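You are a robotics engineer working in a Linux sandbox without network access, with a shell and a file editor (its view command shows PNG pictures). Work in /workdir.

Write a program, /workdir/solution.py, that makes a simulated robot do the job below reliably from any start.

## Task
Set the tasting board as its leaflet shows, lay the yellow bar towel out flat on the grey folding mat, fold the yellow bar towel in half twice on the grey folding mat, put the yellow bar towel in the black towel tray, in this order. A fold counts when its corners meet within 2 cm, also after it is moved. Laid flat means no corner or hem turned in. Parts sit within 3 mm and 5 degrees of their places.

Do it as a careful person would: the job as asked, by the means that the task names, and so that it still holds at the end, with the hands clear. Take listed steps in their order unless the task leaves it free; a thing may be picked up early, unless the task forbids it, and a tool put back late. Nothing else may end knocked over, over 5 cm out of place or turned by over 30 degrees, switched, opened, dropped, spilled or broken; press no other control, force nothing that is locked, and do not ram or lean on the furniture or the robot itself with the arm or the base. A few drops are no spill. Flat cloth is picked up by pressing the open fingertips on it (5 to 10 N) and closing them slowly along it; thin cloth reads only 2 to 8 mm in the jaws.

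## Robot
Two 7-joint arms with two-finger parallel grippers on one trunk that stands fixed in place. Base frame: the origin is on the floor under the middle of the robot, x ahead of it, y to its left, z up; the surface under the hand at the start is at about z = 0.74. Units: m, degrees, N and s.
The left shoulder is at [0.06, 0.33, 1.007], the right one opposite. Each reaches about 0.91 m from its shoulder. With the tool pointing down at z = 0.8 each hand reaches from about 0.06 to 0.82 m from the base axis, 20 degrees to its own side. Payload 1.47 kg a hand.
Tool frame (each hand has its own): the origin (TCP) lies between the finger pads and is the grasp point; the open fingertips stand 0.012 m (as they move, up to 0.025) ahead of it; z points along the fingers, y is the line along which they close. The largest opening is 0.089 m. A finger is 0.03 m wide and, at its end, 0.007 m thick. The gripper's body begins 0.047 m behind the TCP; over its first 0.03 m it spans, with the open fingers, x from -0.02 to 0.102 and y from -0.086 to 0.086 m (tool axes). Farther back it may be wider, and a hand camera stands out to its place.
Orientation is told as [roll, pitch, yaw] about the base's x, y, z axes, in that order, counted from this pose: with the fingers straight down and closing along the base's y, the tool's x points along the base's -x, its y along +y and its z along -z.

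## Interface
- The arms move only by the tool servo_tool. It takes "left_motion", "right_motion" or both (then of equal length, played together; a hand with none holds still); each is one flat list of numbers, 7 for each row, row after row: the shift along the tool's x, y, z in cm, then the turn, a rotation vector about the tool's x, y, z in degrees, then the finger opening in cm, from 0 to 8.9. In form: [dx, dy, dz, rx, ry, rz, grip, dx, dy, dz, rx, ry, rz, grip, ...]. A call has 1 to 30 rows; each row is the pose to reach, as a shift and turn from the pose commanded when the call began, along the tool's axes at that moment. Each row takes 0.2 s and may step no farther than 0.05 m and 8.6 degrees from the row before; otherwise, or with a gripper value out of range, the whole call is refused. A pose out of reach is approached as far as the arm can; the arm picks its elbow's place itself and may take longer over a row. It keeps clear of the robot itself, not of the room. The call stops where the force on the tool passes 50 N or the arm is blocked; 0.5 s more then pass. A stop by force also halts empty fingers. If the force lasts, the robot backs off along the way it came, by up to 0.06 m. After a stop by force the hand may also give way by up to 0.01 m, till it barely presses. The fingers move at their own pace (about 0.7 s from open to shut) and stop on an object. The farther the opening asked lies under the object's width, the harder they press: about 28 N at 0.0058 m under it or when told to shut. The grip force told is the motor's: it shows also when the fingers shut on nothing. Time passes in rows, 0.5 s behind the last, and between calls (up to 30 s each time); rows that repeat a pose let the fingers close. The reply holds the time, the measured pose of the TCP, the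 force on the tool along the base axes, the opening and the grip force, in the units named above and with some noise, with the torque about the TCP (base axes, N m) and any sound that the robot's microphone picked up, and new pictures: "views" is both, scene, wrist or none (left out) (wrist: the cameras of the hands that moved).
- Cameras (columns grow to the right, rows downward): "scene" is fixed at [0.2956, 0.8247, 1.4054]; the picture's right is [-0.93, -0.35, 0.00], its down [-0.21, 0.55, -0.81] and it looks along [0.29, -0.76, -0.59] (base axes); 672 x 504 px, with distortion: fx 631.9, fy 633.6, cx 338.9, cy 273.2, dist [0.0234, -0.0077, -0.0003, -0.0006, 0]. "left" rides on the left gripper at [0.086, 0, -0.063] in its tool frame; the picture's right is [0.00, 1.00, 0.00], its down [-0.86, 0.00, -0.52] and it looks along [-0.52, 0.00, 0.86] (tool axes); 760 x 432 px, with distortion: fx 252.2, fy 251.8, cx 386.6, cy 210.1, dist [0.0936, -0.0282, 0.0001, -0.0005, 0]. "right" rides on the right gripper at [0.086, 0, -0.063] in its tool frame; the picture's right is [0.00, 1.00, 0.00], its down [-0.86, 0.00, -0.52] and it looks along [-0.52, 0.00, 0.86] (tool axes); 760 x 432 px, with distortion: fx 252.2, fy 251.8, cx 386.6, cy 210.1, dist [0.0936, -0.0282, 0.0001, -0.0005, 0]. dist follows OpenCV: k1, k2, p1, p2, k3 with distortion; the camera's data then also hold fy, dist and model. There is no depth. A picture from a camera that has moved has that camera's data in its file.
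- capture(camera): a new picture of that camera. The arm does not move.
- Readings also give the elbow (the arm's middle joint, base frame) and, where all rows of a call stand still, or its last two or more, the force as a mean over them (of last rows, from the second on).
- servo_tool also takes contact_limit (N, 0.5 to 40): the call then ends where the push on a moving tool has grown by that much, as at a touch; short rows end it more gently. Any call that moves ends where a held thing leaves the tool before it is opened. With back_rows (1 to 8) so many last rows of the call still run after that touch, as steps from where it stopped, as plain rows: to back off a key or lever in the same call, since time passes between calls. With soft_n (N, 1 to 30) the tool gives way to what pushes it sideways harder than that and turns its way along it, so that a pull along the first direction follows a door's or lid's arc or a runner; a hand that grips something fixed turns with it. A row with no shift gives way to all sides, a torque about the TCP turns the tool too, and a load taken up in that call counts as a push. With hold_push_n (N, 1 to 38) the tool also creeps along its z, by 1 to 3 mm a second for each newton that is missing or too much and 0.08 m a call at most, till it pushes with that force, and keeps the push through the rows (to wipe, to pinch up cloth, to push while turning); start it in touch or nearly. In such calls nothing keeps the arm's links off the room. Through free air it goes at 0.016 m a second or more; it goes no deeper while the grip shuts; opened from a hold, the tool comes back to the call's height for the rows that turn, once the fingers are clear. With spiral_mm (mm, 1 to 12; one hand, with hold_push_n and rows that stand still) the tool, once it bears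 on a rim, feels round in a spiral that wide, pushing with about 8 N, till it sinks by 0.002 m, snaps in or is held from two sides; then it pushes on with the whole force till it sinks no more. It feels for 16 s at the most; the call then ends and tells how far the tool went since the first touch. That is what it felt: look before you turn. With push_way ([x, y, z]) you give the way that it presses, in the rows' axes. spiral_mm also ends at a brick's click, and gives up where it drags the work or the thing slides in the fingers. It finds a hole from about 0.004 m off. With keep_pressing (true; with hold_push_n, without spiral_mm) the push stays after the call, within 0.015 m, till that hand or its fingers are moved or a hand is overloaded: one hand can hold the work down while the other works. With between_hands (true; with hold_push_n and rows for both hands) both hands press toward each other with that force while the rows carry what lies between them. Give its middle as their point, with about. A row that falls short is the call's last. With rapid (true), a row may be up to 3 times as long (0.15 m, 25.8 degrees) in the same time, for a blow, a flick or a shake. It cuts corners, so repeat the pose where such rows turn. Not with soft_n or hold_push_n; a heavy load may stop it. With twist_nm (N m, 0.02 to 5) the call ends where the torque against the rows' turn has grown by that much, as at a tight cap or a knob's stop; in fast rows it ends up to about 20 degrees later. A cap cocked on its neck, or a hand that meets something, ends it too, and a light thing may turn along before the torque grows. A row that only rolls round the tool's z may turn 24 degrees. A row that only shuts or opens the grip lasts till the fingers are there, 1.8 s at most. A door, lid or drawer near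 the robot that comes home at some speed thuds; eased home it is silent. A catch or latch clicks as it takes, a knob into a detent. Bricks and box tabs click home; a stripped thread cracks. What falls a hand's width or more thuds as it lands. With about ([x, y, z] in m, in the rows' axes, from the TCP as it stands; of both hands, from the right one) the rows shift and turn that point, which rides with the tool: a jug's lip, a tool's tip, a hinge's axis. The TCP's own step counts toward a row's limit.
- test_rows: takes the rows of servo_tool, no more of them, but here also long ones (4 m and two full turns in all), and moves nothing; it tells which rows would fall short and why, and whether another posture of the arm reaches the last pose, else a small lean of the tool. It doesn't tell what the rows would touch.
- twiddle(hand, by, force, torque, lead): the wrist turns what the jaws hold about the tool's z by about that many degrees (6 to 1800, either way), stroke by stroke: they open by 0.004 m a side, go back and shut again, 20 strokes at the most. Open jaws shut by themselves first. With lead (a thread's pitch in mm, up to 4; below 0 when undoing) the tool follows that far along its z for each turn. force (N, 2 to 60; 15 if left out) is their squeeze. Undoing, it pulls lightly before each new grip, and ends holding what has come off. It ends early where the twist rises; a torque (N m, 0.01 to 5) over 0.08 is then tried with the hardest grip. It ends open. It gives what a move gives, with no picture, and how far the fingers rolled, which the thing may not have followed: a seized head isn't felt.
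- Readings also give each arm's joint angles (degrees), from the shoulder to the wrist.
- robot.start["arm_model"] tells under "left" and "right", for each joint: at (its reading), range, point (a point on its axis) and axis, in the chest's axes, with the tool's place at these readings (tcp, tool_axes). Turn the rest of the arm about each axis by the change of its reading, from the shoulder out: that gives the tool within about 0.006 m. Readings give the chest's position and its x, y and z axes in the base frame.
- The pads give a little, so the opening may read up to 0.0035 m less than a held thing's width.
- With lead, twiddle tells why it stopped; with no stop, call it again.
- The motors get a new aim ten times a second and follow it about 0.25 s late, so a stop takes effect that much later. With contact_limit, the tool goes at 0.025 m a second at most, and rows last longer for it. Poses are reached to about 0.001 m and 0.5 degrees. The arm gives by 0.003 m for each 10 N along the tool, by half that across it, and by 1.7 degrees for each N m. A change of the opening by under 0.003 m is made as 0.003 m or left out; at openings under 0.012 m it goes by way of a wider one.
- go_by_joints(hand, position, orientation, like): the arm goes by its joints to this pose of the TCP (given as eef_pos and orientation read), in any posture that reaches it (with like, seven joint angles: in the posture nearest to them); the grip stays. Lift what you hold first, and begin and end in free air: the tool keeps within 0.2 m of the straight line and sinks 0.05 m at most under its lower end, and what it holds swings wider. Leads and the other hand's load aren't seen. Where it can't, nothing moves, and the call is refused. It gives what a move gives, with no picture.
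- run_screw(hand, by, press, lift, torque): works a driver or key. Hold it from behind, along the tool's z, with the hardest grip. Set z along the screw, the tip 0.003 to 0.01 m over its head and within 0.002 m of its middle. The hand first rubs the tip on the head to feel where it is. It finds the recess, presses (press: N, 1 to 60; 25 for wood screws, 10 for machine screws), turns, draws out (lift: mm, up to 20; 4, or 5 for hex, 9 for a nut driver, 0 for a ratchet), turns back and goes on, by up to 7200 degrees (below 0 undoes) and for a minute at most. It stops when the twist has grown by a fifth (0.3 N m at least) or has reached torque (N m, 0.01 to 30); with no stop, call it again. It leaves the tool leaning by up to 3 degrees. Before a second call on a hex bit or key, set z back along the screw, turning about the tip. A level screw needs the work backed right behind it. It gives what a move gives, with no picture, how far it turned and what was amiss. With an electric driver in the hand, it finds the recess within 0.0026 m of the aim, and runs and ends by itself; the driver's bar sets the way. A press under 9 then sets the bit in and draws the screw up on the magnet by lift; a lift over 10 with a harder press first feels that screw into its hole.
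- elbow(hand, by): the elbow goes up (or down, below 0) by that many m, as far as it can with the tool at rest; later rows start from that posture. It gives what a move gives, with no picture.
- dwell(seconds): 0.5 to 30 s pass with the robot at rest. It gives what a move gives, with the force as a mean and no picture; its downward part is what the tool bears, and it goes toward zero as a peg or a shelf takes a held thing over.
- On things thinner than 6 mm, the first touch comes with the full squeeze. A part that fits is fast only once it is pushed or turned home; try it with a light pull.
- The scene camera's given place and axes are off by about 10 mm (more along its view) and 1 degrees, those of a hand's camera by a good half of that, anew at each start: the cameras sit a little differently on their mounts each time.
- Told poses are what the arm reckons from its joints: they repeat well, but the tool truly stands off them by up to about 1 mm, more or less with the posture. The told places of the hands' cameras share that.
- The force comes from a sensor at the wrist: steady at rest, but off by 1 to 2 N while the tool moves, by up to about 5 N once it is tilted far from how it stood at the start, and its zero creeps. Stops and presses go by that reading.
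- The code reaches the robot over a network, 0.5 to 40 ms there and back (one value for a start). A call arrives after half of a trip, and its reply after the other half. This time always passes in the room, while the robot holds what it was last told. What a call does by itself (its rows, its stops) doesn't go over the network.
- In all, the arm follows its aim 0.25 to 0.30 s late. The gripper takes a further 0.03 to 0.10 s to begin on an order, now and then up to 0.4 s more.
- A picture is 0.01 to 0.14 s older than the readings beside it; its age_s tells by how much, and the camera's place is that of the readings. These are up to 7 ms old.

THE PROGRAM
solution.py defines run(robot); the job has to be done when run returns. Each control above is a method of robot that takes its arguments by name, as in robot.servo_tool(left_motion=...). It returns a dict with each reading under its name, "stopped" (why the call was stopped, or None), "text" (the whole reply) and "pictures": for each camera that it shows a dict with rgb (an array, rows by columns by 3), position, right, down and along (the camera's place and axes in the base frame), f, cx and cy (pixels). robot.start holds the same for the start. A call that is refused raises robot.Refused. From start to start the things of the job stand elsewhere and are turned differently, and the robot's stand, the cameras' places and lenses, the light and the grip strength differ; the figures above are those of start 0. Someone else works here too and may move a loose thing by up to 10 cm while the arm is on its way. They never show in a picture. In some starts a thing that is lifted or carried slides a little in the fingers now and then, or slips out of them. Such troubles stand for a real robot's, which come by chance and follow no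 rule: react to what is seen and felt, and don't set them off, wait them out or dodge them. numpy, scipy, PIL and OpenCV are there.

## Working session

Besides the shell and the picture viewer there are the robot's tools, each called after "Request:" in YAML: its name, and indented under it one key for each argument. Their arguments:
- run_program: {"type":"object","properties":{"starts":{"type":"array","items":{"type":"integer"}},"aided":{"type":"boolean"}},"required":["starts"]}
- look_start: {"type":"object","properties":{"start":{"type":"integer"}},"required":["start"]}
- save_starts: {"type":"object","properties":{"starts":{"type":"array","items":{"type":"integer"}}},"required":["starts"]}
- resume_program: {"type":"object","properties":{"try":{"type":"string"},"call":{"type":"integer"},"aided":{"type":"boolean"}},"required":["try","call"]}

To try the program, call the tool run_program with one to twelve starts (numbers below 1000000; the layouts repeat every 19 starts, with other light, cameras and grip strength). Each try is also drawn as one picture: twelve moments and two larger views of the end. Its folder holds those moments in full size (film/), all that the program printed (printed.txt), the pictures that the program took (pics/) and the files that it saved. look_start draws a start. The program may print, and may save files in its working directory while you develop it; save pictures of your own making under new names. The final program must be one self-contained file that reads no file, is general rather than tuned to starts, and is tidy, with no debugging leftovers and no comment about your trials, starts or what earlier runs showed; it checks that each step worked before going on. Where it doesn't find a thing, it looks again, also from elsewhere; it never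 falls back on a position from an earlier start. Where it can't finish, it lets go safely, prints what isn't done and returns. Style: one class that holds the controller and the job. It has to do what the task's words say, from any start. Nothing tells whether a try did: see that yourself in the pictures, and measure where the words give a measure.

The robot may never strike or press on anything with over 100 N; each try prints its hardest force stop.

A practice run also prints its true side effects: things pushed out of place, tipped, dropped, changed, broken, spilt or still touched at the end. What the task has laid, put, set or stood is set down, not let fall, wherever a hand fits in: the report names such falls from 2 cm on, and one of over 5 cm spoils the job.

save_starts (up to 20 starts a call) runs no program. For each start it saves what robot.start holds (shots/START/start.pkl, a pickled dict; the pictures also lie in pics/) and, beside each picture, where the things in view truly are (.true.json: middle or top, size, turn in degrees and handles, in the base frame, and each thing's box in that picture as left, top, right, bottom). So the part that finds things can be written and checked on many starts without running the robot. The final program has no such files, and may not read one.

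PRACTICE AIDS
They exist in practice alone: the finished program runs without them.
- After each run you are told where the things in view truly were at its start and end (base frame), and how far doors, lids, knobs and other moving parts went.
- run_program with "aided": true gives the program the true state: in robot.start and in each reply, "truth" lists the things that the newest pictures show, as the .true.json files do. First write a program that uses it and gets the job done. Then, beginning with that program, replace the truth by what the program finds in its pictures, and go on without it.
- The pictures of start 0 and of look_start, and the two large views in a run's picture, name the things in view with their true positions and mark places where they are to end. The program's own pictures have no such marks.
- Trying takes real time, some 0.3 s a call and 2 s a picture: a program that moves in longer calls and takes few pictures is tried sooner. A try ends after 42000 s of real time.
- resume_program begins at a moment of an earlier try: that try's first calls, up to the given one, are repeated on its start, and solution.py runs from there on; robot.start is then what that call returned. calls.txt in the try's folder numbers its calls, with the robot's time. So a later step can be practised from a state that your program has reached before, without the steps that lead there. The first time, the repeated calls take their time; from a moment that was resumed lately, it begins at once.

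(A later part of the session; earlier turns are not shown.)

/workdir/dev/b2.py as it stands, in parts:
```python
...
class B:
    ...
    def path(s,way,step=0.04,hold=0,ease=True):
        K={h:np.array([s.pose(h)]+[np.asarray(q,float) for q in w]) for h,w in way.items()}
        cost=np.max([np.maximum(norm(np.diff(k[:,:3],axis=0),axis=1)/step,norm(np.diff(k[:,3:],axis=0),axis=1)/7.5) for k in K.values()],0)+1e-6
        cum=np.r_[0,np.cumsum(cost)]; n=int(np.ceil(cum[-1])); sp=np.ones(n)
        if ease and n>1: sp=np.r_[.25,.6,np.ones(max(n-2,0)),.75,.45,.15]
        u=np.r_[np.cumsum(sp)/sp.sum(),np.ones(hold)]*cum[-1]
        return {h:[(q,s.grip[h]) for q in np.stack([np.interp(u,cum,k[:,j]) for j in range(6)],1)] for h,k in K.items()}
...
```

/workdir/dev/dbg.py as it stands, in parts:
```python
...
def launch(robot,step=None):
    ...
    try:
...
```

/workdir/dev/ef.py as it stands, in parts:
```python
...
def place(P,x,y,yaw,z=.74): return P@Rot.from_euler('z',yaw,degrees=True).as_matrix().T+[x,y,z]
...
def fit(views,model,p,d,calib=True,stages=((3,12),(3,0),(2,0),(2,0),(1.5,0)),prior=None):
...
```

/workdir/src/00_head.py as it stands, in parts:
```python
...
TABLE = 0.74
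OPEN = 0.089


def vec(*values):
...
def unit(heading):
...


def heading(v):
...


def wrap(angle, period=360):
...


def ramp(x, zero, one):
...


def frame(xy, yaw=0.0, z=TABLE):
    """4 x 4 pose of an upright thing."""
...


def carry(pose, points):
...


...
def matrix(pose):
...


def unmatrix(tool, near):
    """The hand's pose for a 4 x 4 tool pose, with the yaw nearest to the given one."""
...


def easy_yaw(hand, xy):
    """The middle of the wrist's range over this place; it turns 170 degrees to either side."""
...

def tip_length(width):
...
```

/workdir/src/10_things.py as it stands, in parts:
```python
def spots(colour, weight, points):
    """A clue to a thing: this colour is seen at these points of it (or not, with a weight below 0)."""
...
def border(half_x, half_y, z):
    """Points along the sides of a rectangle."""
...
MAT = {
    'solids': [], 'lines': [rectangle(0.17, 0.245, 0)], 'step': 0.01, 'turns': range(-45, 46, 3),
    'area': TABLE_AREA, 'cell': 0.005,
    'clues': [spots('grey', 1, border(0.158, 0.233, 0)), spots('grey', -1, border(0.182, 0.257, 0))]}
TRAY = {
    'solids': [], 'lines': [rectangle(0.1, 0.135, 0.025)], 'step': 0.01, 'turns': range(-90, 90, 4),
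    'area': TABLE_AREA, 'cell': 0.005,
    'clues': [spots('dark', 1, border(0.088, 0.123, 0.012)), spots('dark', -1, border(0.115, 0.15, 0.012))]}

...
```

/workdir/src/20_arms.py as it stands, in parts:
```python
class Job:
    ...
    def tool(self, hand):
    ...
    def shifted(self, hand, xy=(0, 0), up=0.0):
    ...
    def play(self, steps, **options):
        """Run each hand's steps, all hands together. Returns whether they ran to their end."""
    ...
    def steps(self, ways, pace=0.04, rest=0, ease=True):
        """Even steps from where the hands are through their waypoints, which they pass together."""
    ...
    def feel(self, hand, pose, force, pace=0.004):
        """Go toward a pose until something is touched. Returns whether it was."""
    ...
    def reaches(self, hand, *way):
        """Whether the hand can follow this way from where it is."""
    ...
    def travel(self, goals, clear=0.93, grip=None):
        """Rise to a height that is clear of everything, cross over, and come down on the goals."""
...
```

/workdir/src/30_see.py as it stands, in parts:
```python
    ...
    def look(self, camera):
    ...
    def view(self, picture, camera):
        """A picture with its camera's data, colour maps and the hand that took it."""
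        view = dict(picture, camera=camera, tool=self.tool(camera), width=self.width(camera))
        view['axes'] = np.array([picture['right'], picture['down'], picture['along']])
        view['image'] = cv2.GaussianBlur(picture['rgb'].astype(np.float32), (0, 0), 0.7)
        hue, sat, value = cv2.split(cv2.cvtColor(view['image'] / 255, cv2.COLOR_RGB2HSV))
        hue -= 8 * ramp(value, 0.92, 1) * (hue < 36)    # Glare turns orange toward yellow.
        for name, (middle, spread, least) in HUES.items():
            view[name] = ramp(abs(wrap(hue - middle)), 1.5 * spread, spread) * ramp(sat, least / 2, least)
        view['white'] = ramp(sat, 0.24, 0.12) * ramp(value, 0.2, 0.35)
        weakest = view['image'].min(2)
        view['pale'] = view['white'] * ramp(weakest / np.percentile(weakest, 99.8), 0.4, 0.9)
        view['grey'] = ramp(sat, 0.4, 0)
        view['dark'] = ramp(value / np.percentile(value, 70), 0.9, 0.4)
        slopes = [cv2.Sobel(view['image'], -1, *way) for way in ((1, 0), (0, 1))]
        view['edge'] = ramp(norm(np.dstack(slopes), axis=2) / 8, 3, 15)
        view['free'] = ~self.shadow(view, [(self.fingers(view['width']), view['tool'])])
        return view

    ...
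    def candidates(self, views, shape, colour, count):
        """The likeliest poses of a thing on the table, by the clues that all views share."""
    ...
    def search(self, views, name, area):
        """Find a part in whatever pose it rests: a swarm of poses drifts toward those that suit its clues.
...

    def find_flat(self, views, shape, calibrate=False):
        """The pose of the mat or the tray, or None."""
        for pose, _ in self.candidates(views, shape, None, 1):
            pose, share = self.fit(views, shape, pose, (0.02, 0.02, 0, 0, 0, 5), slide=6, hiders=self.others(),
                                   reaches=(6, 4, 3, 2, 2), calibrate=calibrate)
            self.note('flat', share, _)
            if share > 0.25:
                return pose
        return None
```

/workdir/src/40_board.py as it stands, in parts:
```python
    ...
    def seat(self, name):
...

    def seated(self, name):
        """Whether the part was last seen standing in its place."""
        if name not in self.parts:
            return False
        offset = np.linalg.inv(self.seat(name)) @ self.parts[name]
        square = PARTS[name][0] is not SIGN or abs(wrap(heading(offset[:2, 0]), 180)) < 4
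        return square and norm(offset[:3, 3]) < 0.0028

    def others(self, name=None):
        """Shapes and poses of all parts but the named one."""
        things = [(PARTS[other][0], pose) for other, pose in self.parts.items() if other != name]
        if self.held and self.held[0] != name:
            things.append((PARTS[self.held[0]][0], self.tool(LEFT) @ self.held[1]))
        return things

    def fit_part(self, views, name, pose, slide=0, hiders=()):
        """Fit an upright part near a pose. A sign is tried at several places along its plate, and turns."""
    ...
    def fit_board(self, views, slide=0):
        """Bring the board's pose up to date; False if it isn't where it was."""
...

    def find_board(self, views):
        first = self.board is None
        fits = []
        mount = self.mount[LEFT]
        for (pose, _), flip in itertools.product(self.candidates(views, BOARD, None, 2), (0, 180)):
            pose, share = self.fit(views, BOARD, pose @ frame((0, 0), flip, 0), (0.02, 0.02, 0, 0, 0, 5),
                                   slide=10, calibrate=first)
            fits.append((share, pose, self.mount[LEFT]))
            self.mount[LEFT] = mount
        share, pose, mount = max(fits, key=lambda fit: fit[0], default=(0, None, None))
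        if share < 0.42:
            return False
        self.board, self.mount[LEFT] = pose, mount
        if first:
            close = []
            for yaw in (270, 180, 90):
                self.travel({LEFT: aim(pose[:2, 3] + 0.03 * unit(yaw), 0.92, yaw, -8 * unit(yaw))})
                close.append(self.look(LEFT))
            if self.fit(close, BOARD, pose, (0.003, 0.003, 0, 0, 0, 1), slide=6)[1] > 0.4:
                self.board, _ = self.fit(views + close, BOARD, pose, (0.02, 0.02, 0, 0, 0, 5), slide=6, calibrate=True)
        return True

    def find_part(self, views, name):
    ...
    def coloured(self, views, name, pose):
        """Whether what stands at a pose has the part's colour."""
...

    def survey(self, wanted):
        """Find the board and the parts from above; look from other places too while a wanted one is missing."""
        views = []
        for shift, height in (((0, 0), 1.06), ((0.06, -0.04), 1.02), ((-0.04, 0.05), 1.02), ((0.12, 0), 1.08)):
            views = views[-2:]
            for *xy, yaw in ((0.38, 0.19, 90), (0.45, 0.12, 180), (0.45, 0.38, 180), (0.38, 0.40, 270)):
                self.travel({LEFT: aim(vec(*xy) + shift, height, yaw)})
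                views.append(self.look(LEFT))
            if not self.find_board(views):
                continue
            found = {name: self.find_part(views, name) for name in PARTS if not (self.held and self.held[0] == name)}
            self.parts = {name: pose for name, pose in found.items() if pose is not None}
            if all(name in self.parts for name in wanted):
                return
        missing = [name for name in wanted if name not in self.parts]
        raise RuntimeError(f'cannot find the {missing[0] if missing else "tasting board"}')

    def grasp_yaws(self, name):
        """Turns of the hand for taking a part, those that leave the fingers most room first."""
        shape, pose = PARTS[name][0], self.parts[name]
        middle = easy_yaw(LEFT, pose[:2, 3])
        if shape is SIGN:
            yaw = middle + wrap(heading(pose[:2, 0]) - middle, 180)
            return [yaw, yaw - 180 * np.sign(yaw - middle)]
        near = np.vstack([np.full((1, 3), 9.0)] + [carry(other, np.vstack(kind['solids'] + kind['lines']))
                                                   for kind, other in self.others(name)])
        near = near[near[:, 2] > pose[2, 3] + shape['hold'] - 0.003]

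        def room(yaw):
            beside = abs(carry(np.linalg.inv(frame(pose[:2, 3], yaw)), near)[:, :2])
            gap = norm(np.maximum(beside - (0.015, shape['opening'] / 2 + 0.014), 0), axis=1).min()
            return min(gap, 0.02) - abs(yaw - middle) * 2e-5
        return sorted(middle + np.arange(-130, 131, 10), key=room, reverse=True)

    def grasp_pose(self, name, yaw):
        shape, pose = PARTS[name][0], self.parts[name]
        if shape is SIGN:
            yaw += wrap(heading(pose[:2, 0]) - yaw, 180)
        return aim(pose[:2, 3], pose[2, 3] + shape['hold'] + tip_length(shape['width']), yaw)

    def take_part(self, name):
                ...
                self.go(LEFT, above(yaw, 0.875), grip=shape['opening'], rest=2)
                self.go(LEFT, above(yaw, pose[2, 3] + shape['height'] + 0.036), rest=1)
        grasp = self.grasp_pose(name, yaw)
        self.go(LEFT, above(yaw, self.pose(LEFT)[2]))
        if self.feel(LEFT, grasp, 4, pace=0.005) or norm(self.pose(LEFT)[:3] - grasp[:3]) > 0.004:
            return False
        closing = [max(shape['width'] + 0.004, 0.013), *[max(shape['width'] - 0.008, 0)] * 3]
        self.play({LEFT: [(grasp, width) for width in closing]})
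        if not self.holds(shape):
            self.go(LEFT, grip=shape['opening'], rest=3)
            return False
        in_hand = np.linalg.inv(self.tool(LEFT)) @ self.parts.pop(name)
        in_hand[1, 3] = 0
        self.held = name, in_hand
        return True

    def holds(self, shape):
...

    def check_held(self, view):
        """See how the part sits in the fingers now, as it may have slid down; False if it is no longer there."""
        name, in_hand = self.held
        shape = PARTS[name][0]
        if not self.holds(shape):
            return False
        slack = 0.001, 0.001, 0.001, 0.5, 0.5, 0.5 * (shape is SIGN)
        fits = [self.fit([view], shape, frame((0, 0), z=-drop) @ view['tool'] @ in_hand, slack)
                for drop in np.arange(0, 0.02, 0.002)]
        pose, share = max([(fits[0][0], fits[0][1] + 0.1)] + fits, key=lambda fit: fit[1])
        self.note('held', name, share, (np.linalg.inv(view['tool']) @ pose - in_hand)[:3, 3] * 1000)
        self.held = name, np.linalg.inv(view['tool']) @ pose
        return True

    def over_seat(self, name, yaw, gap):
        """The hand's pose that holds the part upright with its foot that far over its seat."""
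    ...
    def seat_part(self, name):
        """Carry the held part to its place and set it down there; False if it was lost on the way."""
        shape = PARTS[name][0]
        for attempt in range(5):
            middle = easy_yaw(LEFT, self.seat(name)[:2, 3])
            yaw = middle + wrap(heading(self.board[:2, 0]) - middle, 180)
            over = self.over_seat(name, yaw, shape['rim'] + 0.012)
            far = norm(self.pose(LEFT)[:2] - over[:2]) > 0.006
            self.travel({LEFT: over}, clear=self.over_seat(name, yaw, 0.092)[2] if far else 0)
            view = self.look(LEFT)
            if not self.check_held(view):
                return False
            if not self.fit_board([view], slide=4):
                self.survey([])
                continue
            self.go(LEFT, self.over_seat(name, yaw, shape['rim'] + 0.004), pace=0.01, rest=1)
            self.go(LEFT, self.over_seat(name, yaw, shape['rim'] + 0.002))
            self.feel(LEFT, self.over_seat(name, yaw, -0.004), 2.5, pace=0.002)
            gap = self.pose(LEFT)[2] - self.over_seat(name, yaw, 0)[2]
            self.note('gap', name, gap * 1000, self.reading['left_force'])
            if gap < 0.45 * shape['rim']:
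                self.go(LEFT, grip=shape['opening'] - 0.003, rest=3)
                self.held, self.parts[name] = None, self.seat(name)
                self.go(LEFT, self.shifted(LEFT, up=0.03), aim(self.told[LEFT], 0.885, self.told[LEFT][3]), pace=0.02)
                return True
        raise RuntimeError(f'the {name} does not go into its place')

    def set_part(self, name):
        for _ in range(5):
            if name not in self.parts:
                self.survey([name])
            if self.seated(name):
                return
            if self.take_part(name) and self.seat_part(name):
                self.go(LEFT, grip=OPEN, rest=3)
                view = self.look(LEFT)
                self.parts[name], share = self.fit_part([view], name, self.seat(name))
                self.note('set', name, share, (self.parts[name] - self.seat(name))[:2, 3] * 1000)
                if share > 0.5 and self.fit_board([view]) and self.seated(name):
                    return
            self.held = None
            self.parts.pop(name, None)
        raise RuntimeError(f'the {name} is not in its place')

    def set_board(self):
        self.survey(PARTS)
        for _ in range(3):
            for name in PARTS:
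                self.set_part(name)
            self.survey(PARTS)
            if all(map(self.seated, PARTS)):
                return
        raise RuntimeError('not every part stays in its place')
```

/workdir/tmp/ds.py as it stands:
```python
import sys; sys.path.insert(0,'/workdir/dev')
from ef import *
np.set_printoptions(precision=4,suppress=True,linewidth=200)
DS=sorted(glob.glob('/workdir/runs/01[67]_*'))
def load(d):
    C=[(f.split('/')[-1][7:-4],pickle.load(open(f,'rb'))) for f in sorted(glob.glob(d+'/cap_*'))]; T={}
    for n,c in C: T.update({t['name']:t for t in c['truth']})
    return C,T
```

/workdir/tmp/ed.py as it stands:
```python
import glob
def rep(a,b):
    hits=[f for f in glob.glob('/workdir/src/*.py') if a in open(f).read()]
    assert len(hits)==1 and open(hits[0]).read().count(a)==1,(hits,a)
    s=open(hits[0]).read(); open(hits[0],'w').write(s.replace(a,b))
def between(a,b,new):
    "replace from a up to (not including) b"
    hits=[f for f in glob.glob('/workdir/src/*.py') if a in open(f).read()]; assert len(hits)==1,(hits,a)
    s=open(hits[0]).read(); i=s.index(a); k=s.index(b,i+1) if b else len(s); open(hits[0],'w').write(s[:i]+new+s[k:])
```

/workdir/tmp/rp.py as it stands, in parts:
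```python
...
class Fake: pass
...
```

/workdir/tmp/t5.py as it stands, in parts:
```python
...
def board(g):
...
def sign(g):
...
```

```bash
cd /workdir/tmp; cat > t10.py <<'E'
from rp import *
from ds import load,DS
Job.note=lambda s,*a:print('   %.2f %.2f'%a[1:],end=' ')
MAT['area']=(0.1,0.8),(-0.65,0.35)
ims=[]
for d in DS:
    C,T=load(d); f=Fake(); f.start=C[0][1]['state']; j=Job(f); V=[];R=[]
    for n,c in C:
        j.reading=c['state']
        if n in('SL','board'): V.append(j.view(c,LEFT))
        if n=='SR': R.append(j.view(c,RIGHT))
    it=iter(V[4:]); j.travel=lambda *a,**k:None; j.look=lambda c:next(it); j.find_board(V[:4]); print(d[-12:],len(R),end=' ')
    p,s=j.fit(R,BOARD,j.board,np.zeros(6),slide=8,calibrate=True); print('%.2f'%s,(j.mount[RIGHT]*1000).round(0),end='')
    for views,shape,cal,t in((R+V[:4],MAT,False,T['grey folding mat']['top']),):
        print(((j.candidates(views,MAT,None,1)[0][0][:2,3]-t[:2])*1000).round(0),end='')
        p=j.find_flat(R,shape,cal); print(None if p is None else ((p[:2,3]-t[:2])*1000).round(1),'' if p is None else '%.1f'%heading(p[:2,0]),end=' |\n')
    if d[-3:] in('190','201','206','199'): ims+=[R[1]['rgb'][:,:,::-1],V[3]['rgb'][:,:,::-1]]
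cv2.imwrite('a.png',cv2.resize(np.vstack([np.hstack(ims[i:i+4]) for i in (0,4)]),None,fx=.5,fy=.5,interpolation=cv2.INTER_AREA))
E
python t10.py
```

```text
016_start190 4 0.91 [  3.  -2. -11.  -2. -10.  -2.][0. 0.]   0.88 0.41 [0.2 0.2] 0.0 |
016_start191 4 0.96 [ 0. -2. -3.  3.  0.  5.][ 0. -5.]   0.87 0.45 [ 0.2 -0.7] 0.1 |
016_start192 4 0.88 [  7.  -1.   6.   5. -11.  -6.][-15.   0.]   0.26 0.27 [ -2.5 -22.6] 0.7 |
016_start193 4 0.90 [10.  6.  2. -0.  1. -6.][0. 5.]   0.69 0.45 [-0.4  0.6] -0.1 |
016_start194 4 0.59 [-10. -18.   3.  14.  -4.  12.][0. 5.]   0.33 0.48 [-0.8  2.2] -0.3 |
016_start195 4 0.90 [-3.  1. -1.  1. -2. -5.][ 0. -0.]   0.62 0.39 [ 0.5 -0.3] 0.0 |
016_start196 4 0.87 [-4.  5. -1. -4. -6.  0.][0. 0.]   0.60 0.40 [0.2 1.4] -0.1 |
016_start197 4 0.93 [ 2.  4. 12. -1. -2. -5.][ 0. -5.]   0.72 0.44 [ 0.7 -1.2] 0.1 |
016_start198 4 0.89 [-9.  1. -6.  4.  4.  2.][ 0. -5.]   0.93 0.31 [ 0.9 -0.1] -0.0 |
016_start199 4 0.89 [-8.  1. -8.  0. -4. -4.][0. 0.]   0.67 0.43 [-0.3  0.2] -0.1 |
017_start200 4 0.91 [-8.  4.  7. -2.  7. -1.][-5.  0.]   0.90 0.41 [ 0.2 -0.6] 0.0 |
017_start201 4 0.92 [-1. -1.  2.  5.  2. -4.][-5.  0.]   0.54 0.29 [-17.8   0.9] 0.0 |
017_start202 4 0.86 [ 5.  4.  1. -2. -4.  0.][ 0. -5.]   0.61 0.49 [-0.2 -2.4] 0.2 |
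017_start203 4 0.86 [-5.  2. -4. -0. -1. -3.][ 0. -0.]   0.70 0.45 [-0.2 -1.1] 0.1 |
017_start204 4 0.62 [-13.  -3.  -9.  13.  -8.   6.][0. 0.]   0.36 0.49 [2.6 2.2] 0.9 |
017_start205 4 0.92 [-6. -2.  6.  2. -1. -3.][ 0. -0.]   0.80 0.41 [0.6 0.8] -0.1 |
017_start206 4 0.88 [-2. -2.  1.  6. -6.  8.][-25. -35.]   0.24 0.28 None  |
017_start207 4 0.88 [-12.   4. -10.   1.   1.   6.][0. 0.]   0.76 0.51 [-1. -0.] -0.1 |
017_start208 4 0.92 [-2.  2. -4.  4. -2.  3.][0. 0.]   0.90 0.44 [-0.6  0.2] 0.1 |
```

View /workdir/tmp/a.png

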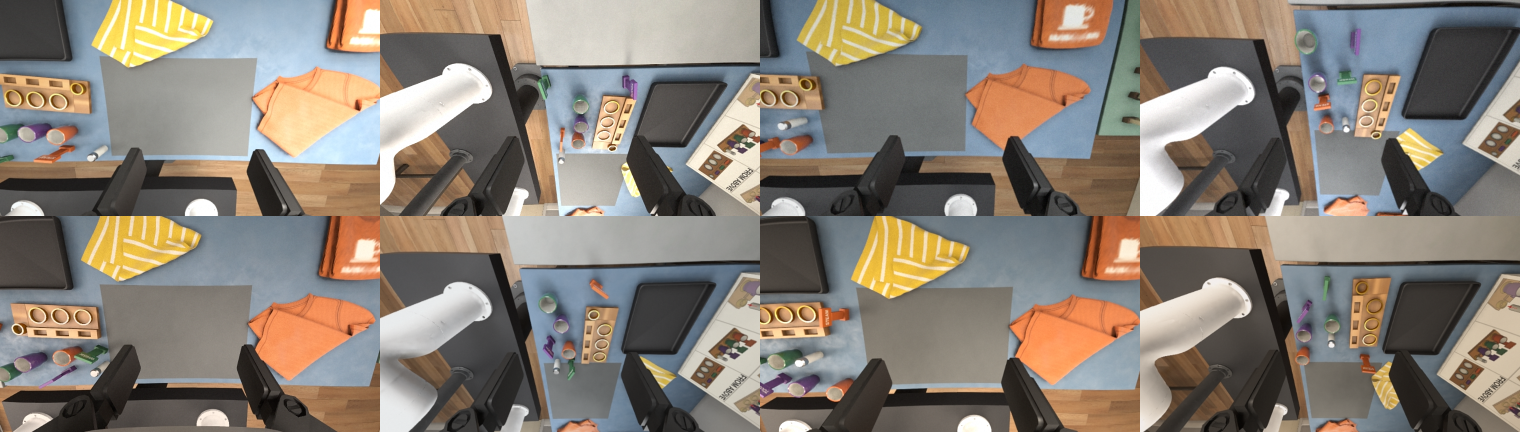

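```bash
cd /workdir/tmp; cat > e.py <<'E'
from ed import *
rep("        view['grey'] = ramp(sat, 0.4, 0)\n","""        red, _, blue = cv2.split(view['image'])
        cool = (blue - red) / (blue + red + 30)
        view['blue'] = ramp(cool - np.percentile(cool, 90), -0.11, -0.05)
""")
rep("[spots('grey', 1, border(0.158, 0.233, 0)), spots('grey', -1, border(0.182, 0.257, 0))]","[spots('blue', -1, border(0.162, 0.237, 0)), spots('blue', 1, border(0.178, 0.253, 0))]")
rep("[spots('dark', 1, border(0.088, 0.123, 0.012)), spots('dark', -1, border(0.115, 0.15, 0.012))]","""[spots('dark', 0.5, border(0.088, 0.123, 0.012)), spots('blue', -1, border(0.092, 0.127, 0.02)),
              spots('blue', 0.7, border(0.112, 0.147, 0.012))]""")
between("    def find_flat(",None,'''    def find_flat(self, views, shape):
        """The pose of the mat or the tray, or None."""
        fits = [self.fit(views, shape, pose, (0.01, 0.01, 0, 0, 0, 3), hiders=self.others())
                for pose, _ in self.candidates(views, shape, None, 2)]
        pose, share = max(fits, key=lambda fit: fit[1], default=(None, 0))
        self.note('flat', share, 0)
        return pose if share > 0.35 else None

    def align_camera(self, views):
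        """Fit a camera's mount to the board, whose place is known. Returns whether it fits."""
        camera, fits = views[0]['camera'], []
        for slide in (0, 4, 8, 12):
            self.mount[camera] = np.zeros(6)
            share = self.fit(views, BOARD, self.board, np.zeros(6), slide=slide, hiders=self.others(), calibrate=True)[1]
            fits.append((share, self.mount[camera]))
        share, mount = max(fits, key=lambda fit: fit[0])
        self.mount[camera] = mount * (share > 0.6)
        self.note('align', share, 0)
        return share > 0.6
''')
rep("""'turns': range(-45, 46, 3),
    'area': TABLE_AREA,""","""'turns': range(-45, 46, 3),
    'area': ((0.1, 0.8), (-0.65, 0.35)),""")
rep("""'turns': range(-90, 90, 4),
    'area': TABLE_AREA,""","""'turns': range(-90, 90, 4),
    'area': ((0.3, 1.0), (-0.1, 0.7)),""")
E
python e.py; cat > t10.py <<'E'
from rp import *
from ds import load,DS
Job.note=lambda s,*a:print('   %.2f'%a[1],end=' ')
for d in DS:
    C,T=load(d); f=Fake(); f.start=C[0][1]['state']; j=Job(f); V=[];R=[]
    for n,c in C:
        j.reading=c['state']
        if n in('SL','board'): V.append(j.view(c,LEFT))
        if n=='SR': R.append(j.view(c,RIGHT))
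    it=iter(V[4:]); j.travel=lambda *a,**k:None; j.look=lambda c:next(it); j.find_board(V[:4]); print(d[-3:],end=' ')
    j.align_camera(R)
    for views,shape,t in((R,MAT,T['grey folding mat']['top']),(V[:4],MAT,T['grey folding mat']['top']),(V[:4],TRAY,T['black towel tray inside']['top'])):
        p=j.find_flat(views,shape); print(None if p is None else ((p[:2,3]-t[:2])*1000).round(1),'' if p is None else '%.1f'%heading(p[:2,0]),end=' |')
    print()
E
python t10.py; python t7.py | cut -c1-130
```

```text
190    0.91    0.88 [0.2 0.2] 0.0 |   0.91 [-0.1  0.2] 0.0 |   0.69 [-1.1 -0.2] -0.1 |
191    0.96    0.87 [ 0.2 -0.7] 0.0 |   0.85 [-0.3 -0.6] -0.1 |   0.57 [1.  0.3] -1.5 |
192    0.88    0.70 [-0.8 -0.1] -0.0 |   0.73 [0.5 0.3] 0.0 |   0.52 [ 0.8 -1. ] -1.3 |
193    0.90    0.70 [-0.4  0.6] -0.1 |   0.80 [-0.3  0.2] -0.0 |   0.41 [ 1.5 -0.9] -1.1 |
194    0.87    0.41 [-0.9  0.4] -0.1 |   0.90 [-0.6 -0.3] 0.0 |   0.61 [-2.  -1.5] -0.1 |
195    0.90    0.62 [ 0.5 -0.2] -0.0 |   0.83 [0.  0.8] -0.0 |   0.53 [0.9 0.5] -1.2 |
196    0.87    0.60 [0.2 1.4] -0.1 |   0.78 [-0.1  0.5] -0.1 |   0.49 [-2.  -1.4] -0.1 |
197    0.93    0.72 [ 0.7 -1.2] 0.2 |   0.84 [ 0.9 -0.9] 0.1 |   0.53 [1.2 0.8] -1.1 |
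198    0.89    0.93 [ 0.9 -0.2] -0.0 |   0.85 [ 1.  -0.1] 0.0 |   0.48 [ 1.4 -1.2] 1.4 |
199    0.89    0.68 [-0.4  0.2] -0.1 |   0.81 [-0.1 -0.9] -0.1 |   0.54 [-2.9 -0.5] -0.0 |
200    0.91    0.90 [ 0.2 -0.6] 0.0 |   0.92 [0.3 0.2] 0.0 |   0.58 [0.9 0.1] -0.8 |
201    0.93    0.92 [0.2 0.9] 0.0 |   0.86 [0.4 0.5] 0.0 |   0.45 [3.1 0.3] 0.1 |
202    0.86    0.60 [-0.3 -2.5] 0.2 |   0.80 [-0.2  0.1] 0.0 |   0.43 [-1.  49.2] 0.0 |
203    0.86    0.69 [-0.2 -1. ] 0.1 |   0.84 [0.4 0.5] 0.0 |   0.51 [ 0.6 -0.2] 1.5 |
204    0.63    0.30 None  |   0.74 [ 1.1 -0.4] -0.0 |   0.59 [ 2.  -0.8] 1.0 |
205    0.93    0.82 [0.6 0.8] -0.1 |   0.88 [ 0.3 -0.4] -0.0 |   0.49 [ 1.2 -1.3] 1.3 |
206    0.88    0.68 [-0.3  0.7] -0.0 |   0.82 [-0.4  0. ] -0.1 |   0.54 [ 1.1 -0.7] -1.1 |
207    0.88    0.76 [-1.  -0.1] -0.0 |   0.86 [-0.6 -0.1] -0.0 |   0.71 [-1.9 -0.8] -0.2 |
208    0.92    0.90 [-0.6  0.2] 0.1 |   0.77 [-2.5  0.2] -0.1 |   0.50 [-2.1 -0.2] -0.7 |
190 | 0.3 0.93 | 0.2 0.89 | 0.6 0.86 | 0.3 0.71 | 0.7 0.65 | 0.5 0.65 | 0.5 0.82
192 | 0.5 0.93 | 0.5 0.91 | 0.4 0.88 | 0.7 0.77 | 0.9 0.66 | 0.7 0.73 | 0.7 0.86
194 | 1.0 0.92 | 0.8 0.84 | 0.7 0.91 | 1.2 0.82 | 0.9 0.81 | 0.7 0.67 | 0.6 0.91
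196 | 1.4 0.86 | 0.2 0.72 | 1.1 0.77 | 0.6 0.60 | 1.6 0.51 | 1.8 0.65 | 1.0 0.57
198 | 1.1 0.93 | 0.7 0.81 | 1.2 0.82 | 0.9 0.62 | 1.4 0.60 | 1.4 0.55 | 0.8 0.73
200 | 0.4 0.91 | 0.2 0.90 | 0.5 0.90 | 0.2 0.73 | 0.6 0.79 | 0.8 0.77 | 0.4 0.86
202 | 0.6 0.91 | 0.3 0.82 | 0.3 0.82 | 0.7 0.64 | 0.5 0.62 | 0.8 0.58 | 0.3 0.75
204 | 1.4 0.89 | 0.7 0.85 | 1.0 0.86 | 1.0 0.75 | 0.7 0.68 | 1.1 0.73 | 1.5 0.77
206 | 0.4 0.92 | 0.4 0.81 | 1.0 0.88 | 0.9 0.70 | 0.8 0.61 | 0.1 0.66 | 0.4 0.78
208 | 1.9 0.91 | 1.9 0.87 | 1.2 0.86 | 2.4 0.64 | 1.1 0.67 | 1.9 0.71 | 1.5 0.79
```

```bash
cd /workdir/tmp; cat > e.py <<'E'
from ed import *
between("    def find_flat(",None,'''    def find_flat(self, views, shape):
        """The pose of the mat or the tray, or None."""
        for pose, _ in self.candidates(views, shape, None, 2):
            pose, share = self.fit(views, shape, pose, (0.01, 0.01, 0, 0, 0, 3), hiders=self.others())
            if share > 0.3:
                return pose
        return None

    def align_camera(self, views):
        """Fit a camera's mount to the board and the mat, whose places are known. Returns whether it fits."""
        known = {'solids': [], 'step': 0.006, 'lines': [carry(pose, line) for shape, pose in (
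            (BOARD, self.board), (MAT, self.mat)) for line in shape['lines']]}
        camera, fits = views[0]['camera'], []
        for slide in (0, 4, 8, 12):
            self.mount[camera] = np.zeros(6)
            share = self.fit(views, known, np.eye(4), np.zeros(6), slide=slide, hiders=self.others(), calibrate=True)[1]
            fits.append((share, self.mount[camera]))
        share, mount = max(fits, key=lambda fit: fit[0])
        self.mount[camera] = mount * (share > 0.5)
        self.note('align', share, mount * 1000)
        return share > 0.5
''')
between("    def seated(self, name):","    def others(",'''    def seated(self, name):
        """Whether the part was last seen standing in its place."""
        if not self.stands(name):
            return False
        offset = np.linalg.inv(self.seat(name)) @ self.parts[name]
        square = PARTS[name][0] is not SIGN or abs(wrap(heading(offset[:2, 0]), 180)) < 4
        return square and norm(offset[:3, 3]) < 0.0028

    def stands(self, name):
        """Whether the part was last seen standing on the table or on the floor of its seat."""
        return name in self.parts and self.parts[name][2, 2] > 1 - 1e-9

''')
rep('''            close = []
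            for yaw in (270, 180, 90):
                self.travel({LEFT: aim(pose[:2, 3] + 0.03 * unit(yaw), 0.92, yaw, -8 * unit(yaw))})
                close.append(self.look(LEFT))
''','''            close = self.look_around(pose[:2, 3], (270, 180, 90))
''')
rep('''    def find_board(self, views):''','''    def look_around(self, xy, yaws):
        """Close views of a place from several sides."""
        views = []
        for yaw in yaws:
            self.travel({LEFT: aim(xy + 0.03 * unit(yaw), 0.92, yaw, -8 * unit(yaw))}, grip=OPEN)
            views.append(self.look(LEFT))
        return views

    def find_board(self, views):''')
between("    def survey(self, wanted):","    def check_held(",'''    def survey(self, wanted):
        """Find the board and the parts from above; look from other places too while a wanted one is missing."""
        views = []
        for shift, height in (((0, 0), 1.06), ((0.08, -0.1), 1.04), ((-0.04, 0.05), 1.02), ((0.15, 0), 1.08)):
            views = views[-2:]
            for *xy, yaw in ((0.38, 0.19, 90), (0.45, 0.12, 180), (0.45, 0.38, 180), (0.38, 0.40, 270)):
                self.travel({LEFT: aim(vec(*xy) + shift, height, yaw)}, grip=None if self.held else OPEN)
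                views.append(self.look(LEFT))
            if not self.find_board(views):
                continue
            found = {name: self.find_part(views, name) for name in PARTS if not (self.held and self.held[0] == name)}
            self.parts = {name: pose for name, pose in found.items() if pose is not None}
            for name in [name for name in found if name not in self.parts]:
                pose, share = self.search(views, name, PARTS_AREA)
                self.note('search', name, share, pose[:3, 3], pose[:3, 2])
                if share > 0.35:
                    self.parts[name] = pose
            if self.mat is None:
                self.mat = self.find_flat(views, MAT)
            if self.mat is not None and all(name in self.parts for name in wanted):
                return views
        missing = [name for name in wanted if name not in self.parts] + ['board or the mat']
        raise RuntimeError(f'cannot find the {missing[0]}')

    def grips(self, name):
        """The ways to take a part as it stands or lies: tool pose in the part's frame, width, and a bonus."""
        shape, down = PARTS[name][0], -self.parts[name][2, :3]
        if down[2] < -0.8:
            height = shape['hold'] + tip_length(shape['width'])
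            return [(matrix(aim((0, 0), height, turn)), shape['width'], 0)
                    for turn in range(0, 360, 180 if shape is SIGN else 10)]
        grips = []
        for (height, width), side, lean in itertools.product(shape['waists'], (1, -1), (0, -25)):
            y = side * np.cross(down, (0, 0, 1))
            if shape is SIGN:
                y, width = (vec(side, 0, 0), width) if abs(down[0]) < 0.7 else (vec(0, side, 0), shape['width'])
            y /= norm(y)
            z = np.cross(np.cross(y, down), y)
            z /= norm(z)
            grip = np.eye(4)
            grip[:3, :3] = np.c_[np.cross(y, z), y, z] @ Rotation.from_euler('y', lean, degrees=True).as_matrix()
            depth = shape['depth'] + 0.015 * np.sin(np.radians(lean))
            grip[:3, 3] = (0, 0, height) + depth * z - tip_length(width) * grip[:3, 2]
            best = height == shape['waists'][0][0] and grip[2, 0] > 0
            if best or not lean:
                grips.append((grip, width, 0.002 * best - lean * 2e-4))
        return grips

    def room(self, name, tool, opening):
        """The least gap between the open hand and the things around a part, and which thing that is."""
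        things = {'board': carry(self.board, BOARD['clues'][0][2])}
        for other in self.parts.keys() - {name}:
            solids = [solid[::1 + len(solid) // 32] for solid in PARTS[other][0]['solids']]
            things[other] = carry(self.parts[other], np.vstack([np.vstack(s + s[:, None]) / 2 for s in solids]))
        tip = tip_length(opening)
        boxes = (-0.015, 0.015, opening / 2 + 0.012, tip), (-0.02, 0.02, opening / 2 + 0.035, tip - 0.05), (0, 0.102, 0.04, -0.047)
        gaps = []
        for other, points in things.items():
            x, y, z = carry(np.linalg.inv(tool), points).T
            gaps += [(np.max([low - x, x - high, abs(y) - half, z - end], 0).min(), other) for low, high, half, end in boxes]
        return min(gaps)

    def choose_grip(self, name, skip=0):
        """The roomiest grip within reach (or a later one): pose in the part's frame, width, gap and nearest thing."""
        ranked = []
        for grip, width, bonus in self.grips(name):
            middle = easy_yaw(LEFT, self.parts[name][:2, 3])
            pose = unmatrix(self.parts[name] @ grip, middle)
            gap, nearest = self.room(name, matrix(pose), width + PLAY)
            ranked.append((min(gap, 0.015) + bonus * (gap > 0.003) - abs(pose[3] - middle) * 2e-5, pose, grip, width, gap, nearest))
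        ranked.sort(key=lambda entry: -entry[0])
        ranked = (ranked * 3)[skip % 3:][:len(ranked)]
        return next((entry for entry in ranked if self.reaches(LEFT, aim(entry[1], 0.93, entry[1][3]), entry[1])), ranked[0])[2:]

    def close_on(self, name, grip, width, short=0.004):
        """From just behind a grip, feel down to it and shut. It may end that much short. Returns whether the part is held."""
        goal = unmatrix(self.parts[name] @ grip, self.told[LEFT][3])
        if self.feel(LEFT, goal, 3, pace=0.005):
            self.go(LEFT, self.shifted(LEFT, up=0.0007 + tip_length(width) - tip_length(width + PLAY)))
        if norm(self.pose(LEFT)[:3] - goal[:3]) < short:
            self.play({LEFT: [(self.told[LEFT], w) for w in (max(width + 0.004, 0.013), *[max(width - 0.008, 0)] * 3)]})
            if -0.0045 < self.width(LEFT) - width < 0.004:
                in_hand = np.linalg.inv(self.tool(LEFT)) @ self.parts.pop(name)
                in_hand[1, 3] = 0
                self.held = name, in_hand
                return True
        self.go(LEFT, grip=width + PLAY, rest=3)
        return False

    def take_part(self, name):
        """Take a standing part by its top; False if it was gone or the fingers missed it."""
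        def above(z, turn=0):
            pose = unmatrix(self.parts[name] @ grip, yaw)
            return aim(pose, z, pose[3] + turn)

        shape = PARTS[name][0]
        grip, width, _, _ = self.choose_grip(name)
        middle = easy_yaw(LEFT, self.parts[name][:2, 3])
        yaw = unmatrix(self.parts[name] @ grip, middle)[3]
        self.travel({LEFT: above(0.88, 50 * np.sign(middle - yaw) * (shape is SIGN))}, clear=0.9, grip=OPEN)
        views = []
        for last in (False, True):
            views.append(self.look(LEFT))
            pose, share = self.fit_part(views, name, self.parts[name], slide=0 if last else 5)
            self.note('take', name, share, (pose - self.parts[name])[:2, 3] * 1000)
            if share < 0.45 or not self.coloured(views[-1:], name, pose):
                return False
            self.parts[name] = pose
            if not last:
                self.go(LEFT, above(0.875), grip=width + PLAY, rest=2)
                self.go(LEFT, above(pose[2, 3] + shape['height'] + 0.036), rest=1)
        self.go(LEFT, above(self.pose(LEFT)[2]))
        return self.close_on(name, grip, width)

    def take_fallen(self, name, attempt):
        """Take a part that lies or leans, after clearing away a part that is in the way."""
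        shape = PARTS[name][0]
        xy = carry(self.parts[name], (0, 0, shape['height'] / 2))[:2]
        views = self.look_around(xy, easy_yaw(LEFT, xy) + vec(110, 0, -110) + 25 * (attempt % 3 - 1))
        pose, share = self.search(views, name, np.c_[xy - 0.07, xy + 0.07])
        self.note('fallen', name, share, pose[:3, 3], pose[:3, 2])
        if share < 0.35:
            return False
        self.parts[name] = pose
        grip, width, gap, nearest = self.choose_grip(name, attempt)
        self.note('grip', width, gap, nearest, unmatrix(pose @ grip, 180))
        if gap < 0.001 and self.stands(nearest):
            if self.take_part(nearest):
                self.put_aside()
            return False
        behind = unmatrix(pose @ grip @ frame((0, 0), z=-0.05), easy_yaw(LEFT, xy))
        self.travel({LEFT: behind}, grip=width + PLAY)
        return self.close_on(name, grip, width, short=shape['depth'] + 0.002)

    def put_aside(self):
        """Put the held part on a free spot of the mat: standing if the grip allows it, else lying ready for that."""
        name, in_hand = self.held
        shape = PARTS[name][0]
        tilt = np.degrees(np.arctan2(in_hand[0, 2], -in_hand[2, 2]))
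        stand = -30 < tilt < 74
        lean = tilt if stand else np.clip(tilt - 90 * np.sign(tilt), -25, 65)
        yaw = 150 if tilt > -30 else -30
        around = np.vstack([carry(self.board, BOARD['clues'][0][2])] + [pose[:3, 3] for pose in self.parts.values()])
        spot = max((vec(self.mat[0, 3] + x, y) for y in np.arange(-0.02, -0.23, -0.02) for x in (0.03, -0.02)),
                   key=lambda spot: min(norm(around[:, :2] - spot, axis=1).min(), 0.16))
        down = aim(spot, 0, yaw, -lean * unit(yaw))
        down[2] = TABLE - carry(matrix(down) @ in_hand, np.vstack(shape['solids']))[:, 2].min()
        self.note('aside', name, tilt, down)
        if self.travel({LEFT: down + (0, 0, 0.025, 0, 0, 0)}) or self.width(LEFT) > self.grip[LEFT] + 0.003:
            self.feel(LEFT, aim(self.told[LEFT], down[2] - 0.01, yaw, self.told[LEFT][4:]), 2.5, pace=0.003)
            pose = self.tool(LEFT) @ in_hand
            self.parts[name] = frame(pose[:2, 3], heading(pose[:2, 0])) if stand else pose
            self.go(LEFT, grip=max(self.width(LEFT) + PLAY, 0.07), rest=4)
            self.go(LEFT, unmatrix(self.tool(LEFT) @ frame((0, 0), z=-0.06), yaw), pace=0.02)
        self.held = None

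''')
rep('''        if not self.holds(shape):
            return False
        slack''','''        if self.width(LEFT) < shape['width'] - 0.005:
            return False
        slack''')
rep("grip=shape['opening'] - 0.003, rest=3","grip=shape['width'] + PLAY - 0.002, rest=3")
rep('''        raise RuntimeError(f'the {name} does not go into its place')
''','''        self.put_aside()
        return False
''')
rep("False if it was lost on the way.","False if it was lost or doesn't go in.")
between("    def set_part(self, name):","    def set_board(",'''    def set_part(self, name):
        misses = 0
        for _ in range(10):
            if name not in self.parts:
                self.survey([name])
            if self.seated(name):
                return
            if not self.stands(name) or misses % 3 == 2:
                if self.take_fallen(name, misses):
                    self.put_aside()
                    misses = 0
                    continue
            elif self.take_part(name) and self.seat_part(name):
                self.go(LEFT, grip=OPEN, rest=3)
                view = self.look(LEFT)
                self.parts[name], share = self.fit_part([view], name, self.seat(name))
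                self.note('set', name, share, (self.parts[name] - self.seat(name))[:2, 3] * 1000)
                if share > 0.5 and self.fit_board([view]) and self.seated(name):
                    return
            misses += 1
            self.held = None
            self.parts.pop(name, None)
        raise RuntimeError(f'the {name} is not in its place')

''')
rep("OPEN = 0.089\n","OPEN = 0.089\nPLAY = 0.017    # How much wider than a part the fingers open to pass it.\n")
E
python e.py; python - <<'E'
s=open('t10.py').read()
s=s.replace("    j.align_camera(R)\n","    j.mat=j.find_flat(V[:4],MAT); j.align_camera(R)\n")
open('t10.py','w').write(s)
E
python t10.py | cut -c1-100; cd ..; cat > solution.py <<'E'
import sys; sys.path.insert(0,'/workdir/dev')
import dbg, numpy as np
def step(j,g):
    globals().update({k:v for k,v in g.items() if k not in('run','print')})
    rng=np.random.default_rng(int(abs(j.reading['left_eef_pos'][0]*1e5+j.reading['right_eef_pos'][1]*1e4)))
    j.travel({RIGHT: aim((0.3, -0.45), 1.05, -200)})
    j.survey(PARTS)
    cols=list(COLUMNS); rng.shuffle(cols)
    for name in [cols[2]+' sign',cols[1]+' cup','shaker']:
        if name not in j.parts: j.survey([name])
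        if not j.take_part(name): continue
        shape=PARTS[name][0]
        middle = easy_yaw(LEFT, j.seat(name)[:2, 3]); yaw = middle + wrap(heading(j.board[:2, 0]) - middle, 180)
        over=j.over_seat(name,yaw,shape['rim']+.012); clear=j.over_seat(name,yaw,.092)[2]
        way=[aim(p[:2],max(p[2],clear),p[3],p[4:]) for p in (j.told[LEFT],over)]+[over]
        st=j.steps({LEFT:way})[LEFT]; k=int(rng.integers(len(st)//2,len(st)-3))
        j.play({LEFT:[(p,w if i<k else shape['width']+.015) for i,(p,w) in enumerate(st[:k+1])]})
        j.held=None; j.note('DROPPED',name,j.told[LEFT])
        j.go(LEFT,j.shifted(LEFT,up=.06),grip=OPEN,rest=3)
        try: j.set_part(name); j.note('OK',name)
        except RuntimeError as e: j.note('FAILED',e); j.held=None
def run(robot): dbg.launch(robot,step)
E
```

```text
190    0.76 [ 0.2 -0. ] 0.1 |[322.8 569.5] 0.0 |[-1.1 -0.2] -0.1 |
191    0.90 [ 0.  -0.5] 0.0 |[-0.3 -0.6] -0.1 |[1.  0.3] -1.5 |
192    0.79 [0.  0.1] -0.1 |[0.5 0.3] 0.0 |[ 0.8 -1. ] -1.3 |
193    0.90 [-0.4  0.5] 0.0 |[-0.3  0.2] -0.0 |[ 1.5 -0.9] -1.1 |
194    0.57 [-0.4  0.9] -0.0 |[-0.6 -0.3] 0.0 |[-2.  -1.5] -0.1 |
195    0.84 [ 0.3 -0.1] -0.0 |[0.  0.8] -0.0 |[0.9 0.5] -1.2 |
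196    0.82 [-0.1  1. ] 0.1 |[-0.1  0.5] -0.1 |[-2.  -1.4] -0.1 |
197    0.89 [ 1.  -1.2] 0.0 |[ 0.9 -0.9] 0.1 |[1.2 0.8] -1.1 |
198    0.91 [ 0.8 -0.2] -0.0 |[ 1.  -0.1] 0.0 |[ 1.4 -1.2] 1.4 |
199    0.82 [-0.4 -0.2] -0.0 |[-0.1 -0.9] -0.1 |[-2.9 -0.5] -0.0 |
200    0.91 [ 0.3 -0.3] 0.0 |[0.3 0.2] 0.0 |[0.9 0.1] -0.8 |
201    0.94 [0.2 0.7] 0.0 |[0.4 0.5] 0.0 |[3.1 0.3] 0.1 |
202    0.74 [ 0.  -0.9] 0.0 |[-0.2  0.1] 0.0 |[ 0.  -1.2] 1.0 |
203    0.82 [ 0.2 -0.3] 0.0 |[0.4 0.5] 0.0 |[ 0.6 -0.2] 1.5 |
204    0.58 [0.6 0.7] 0.0 |[ 1.1 -0.4] -0.0 |[ 2.  -0.8] 1.0 |
205    0.92 [ 0.4 -0.1] 0.0 |[ 0.3 -0.4] -0.0 |[ 1.2 -1.3] 1.3 |
206    0.86 [-0.6  0.2] -0.1 |[-0.4  0. ] -0.1 |[ 1.1 -0.7] -1.1 |
207    0.88 [-0.6  0.2] 0.0 |[-0.6 -0.1] -0.0 |[-1.9 -0.8] -0.2 |
208    0.76 [-1.3  0.3] 0.1 |[-2.5  0.2] -0.1 |[-2.1 -0.2] -0.7 |
```

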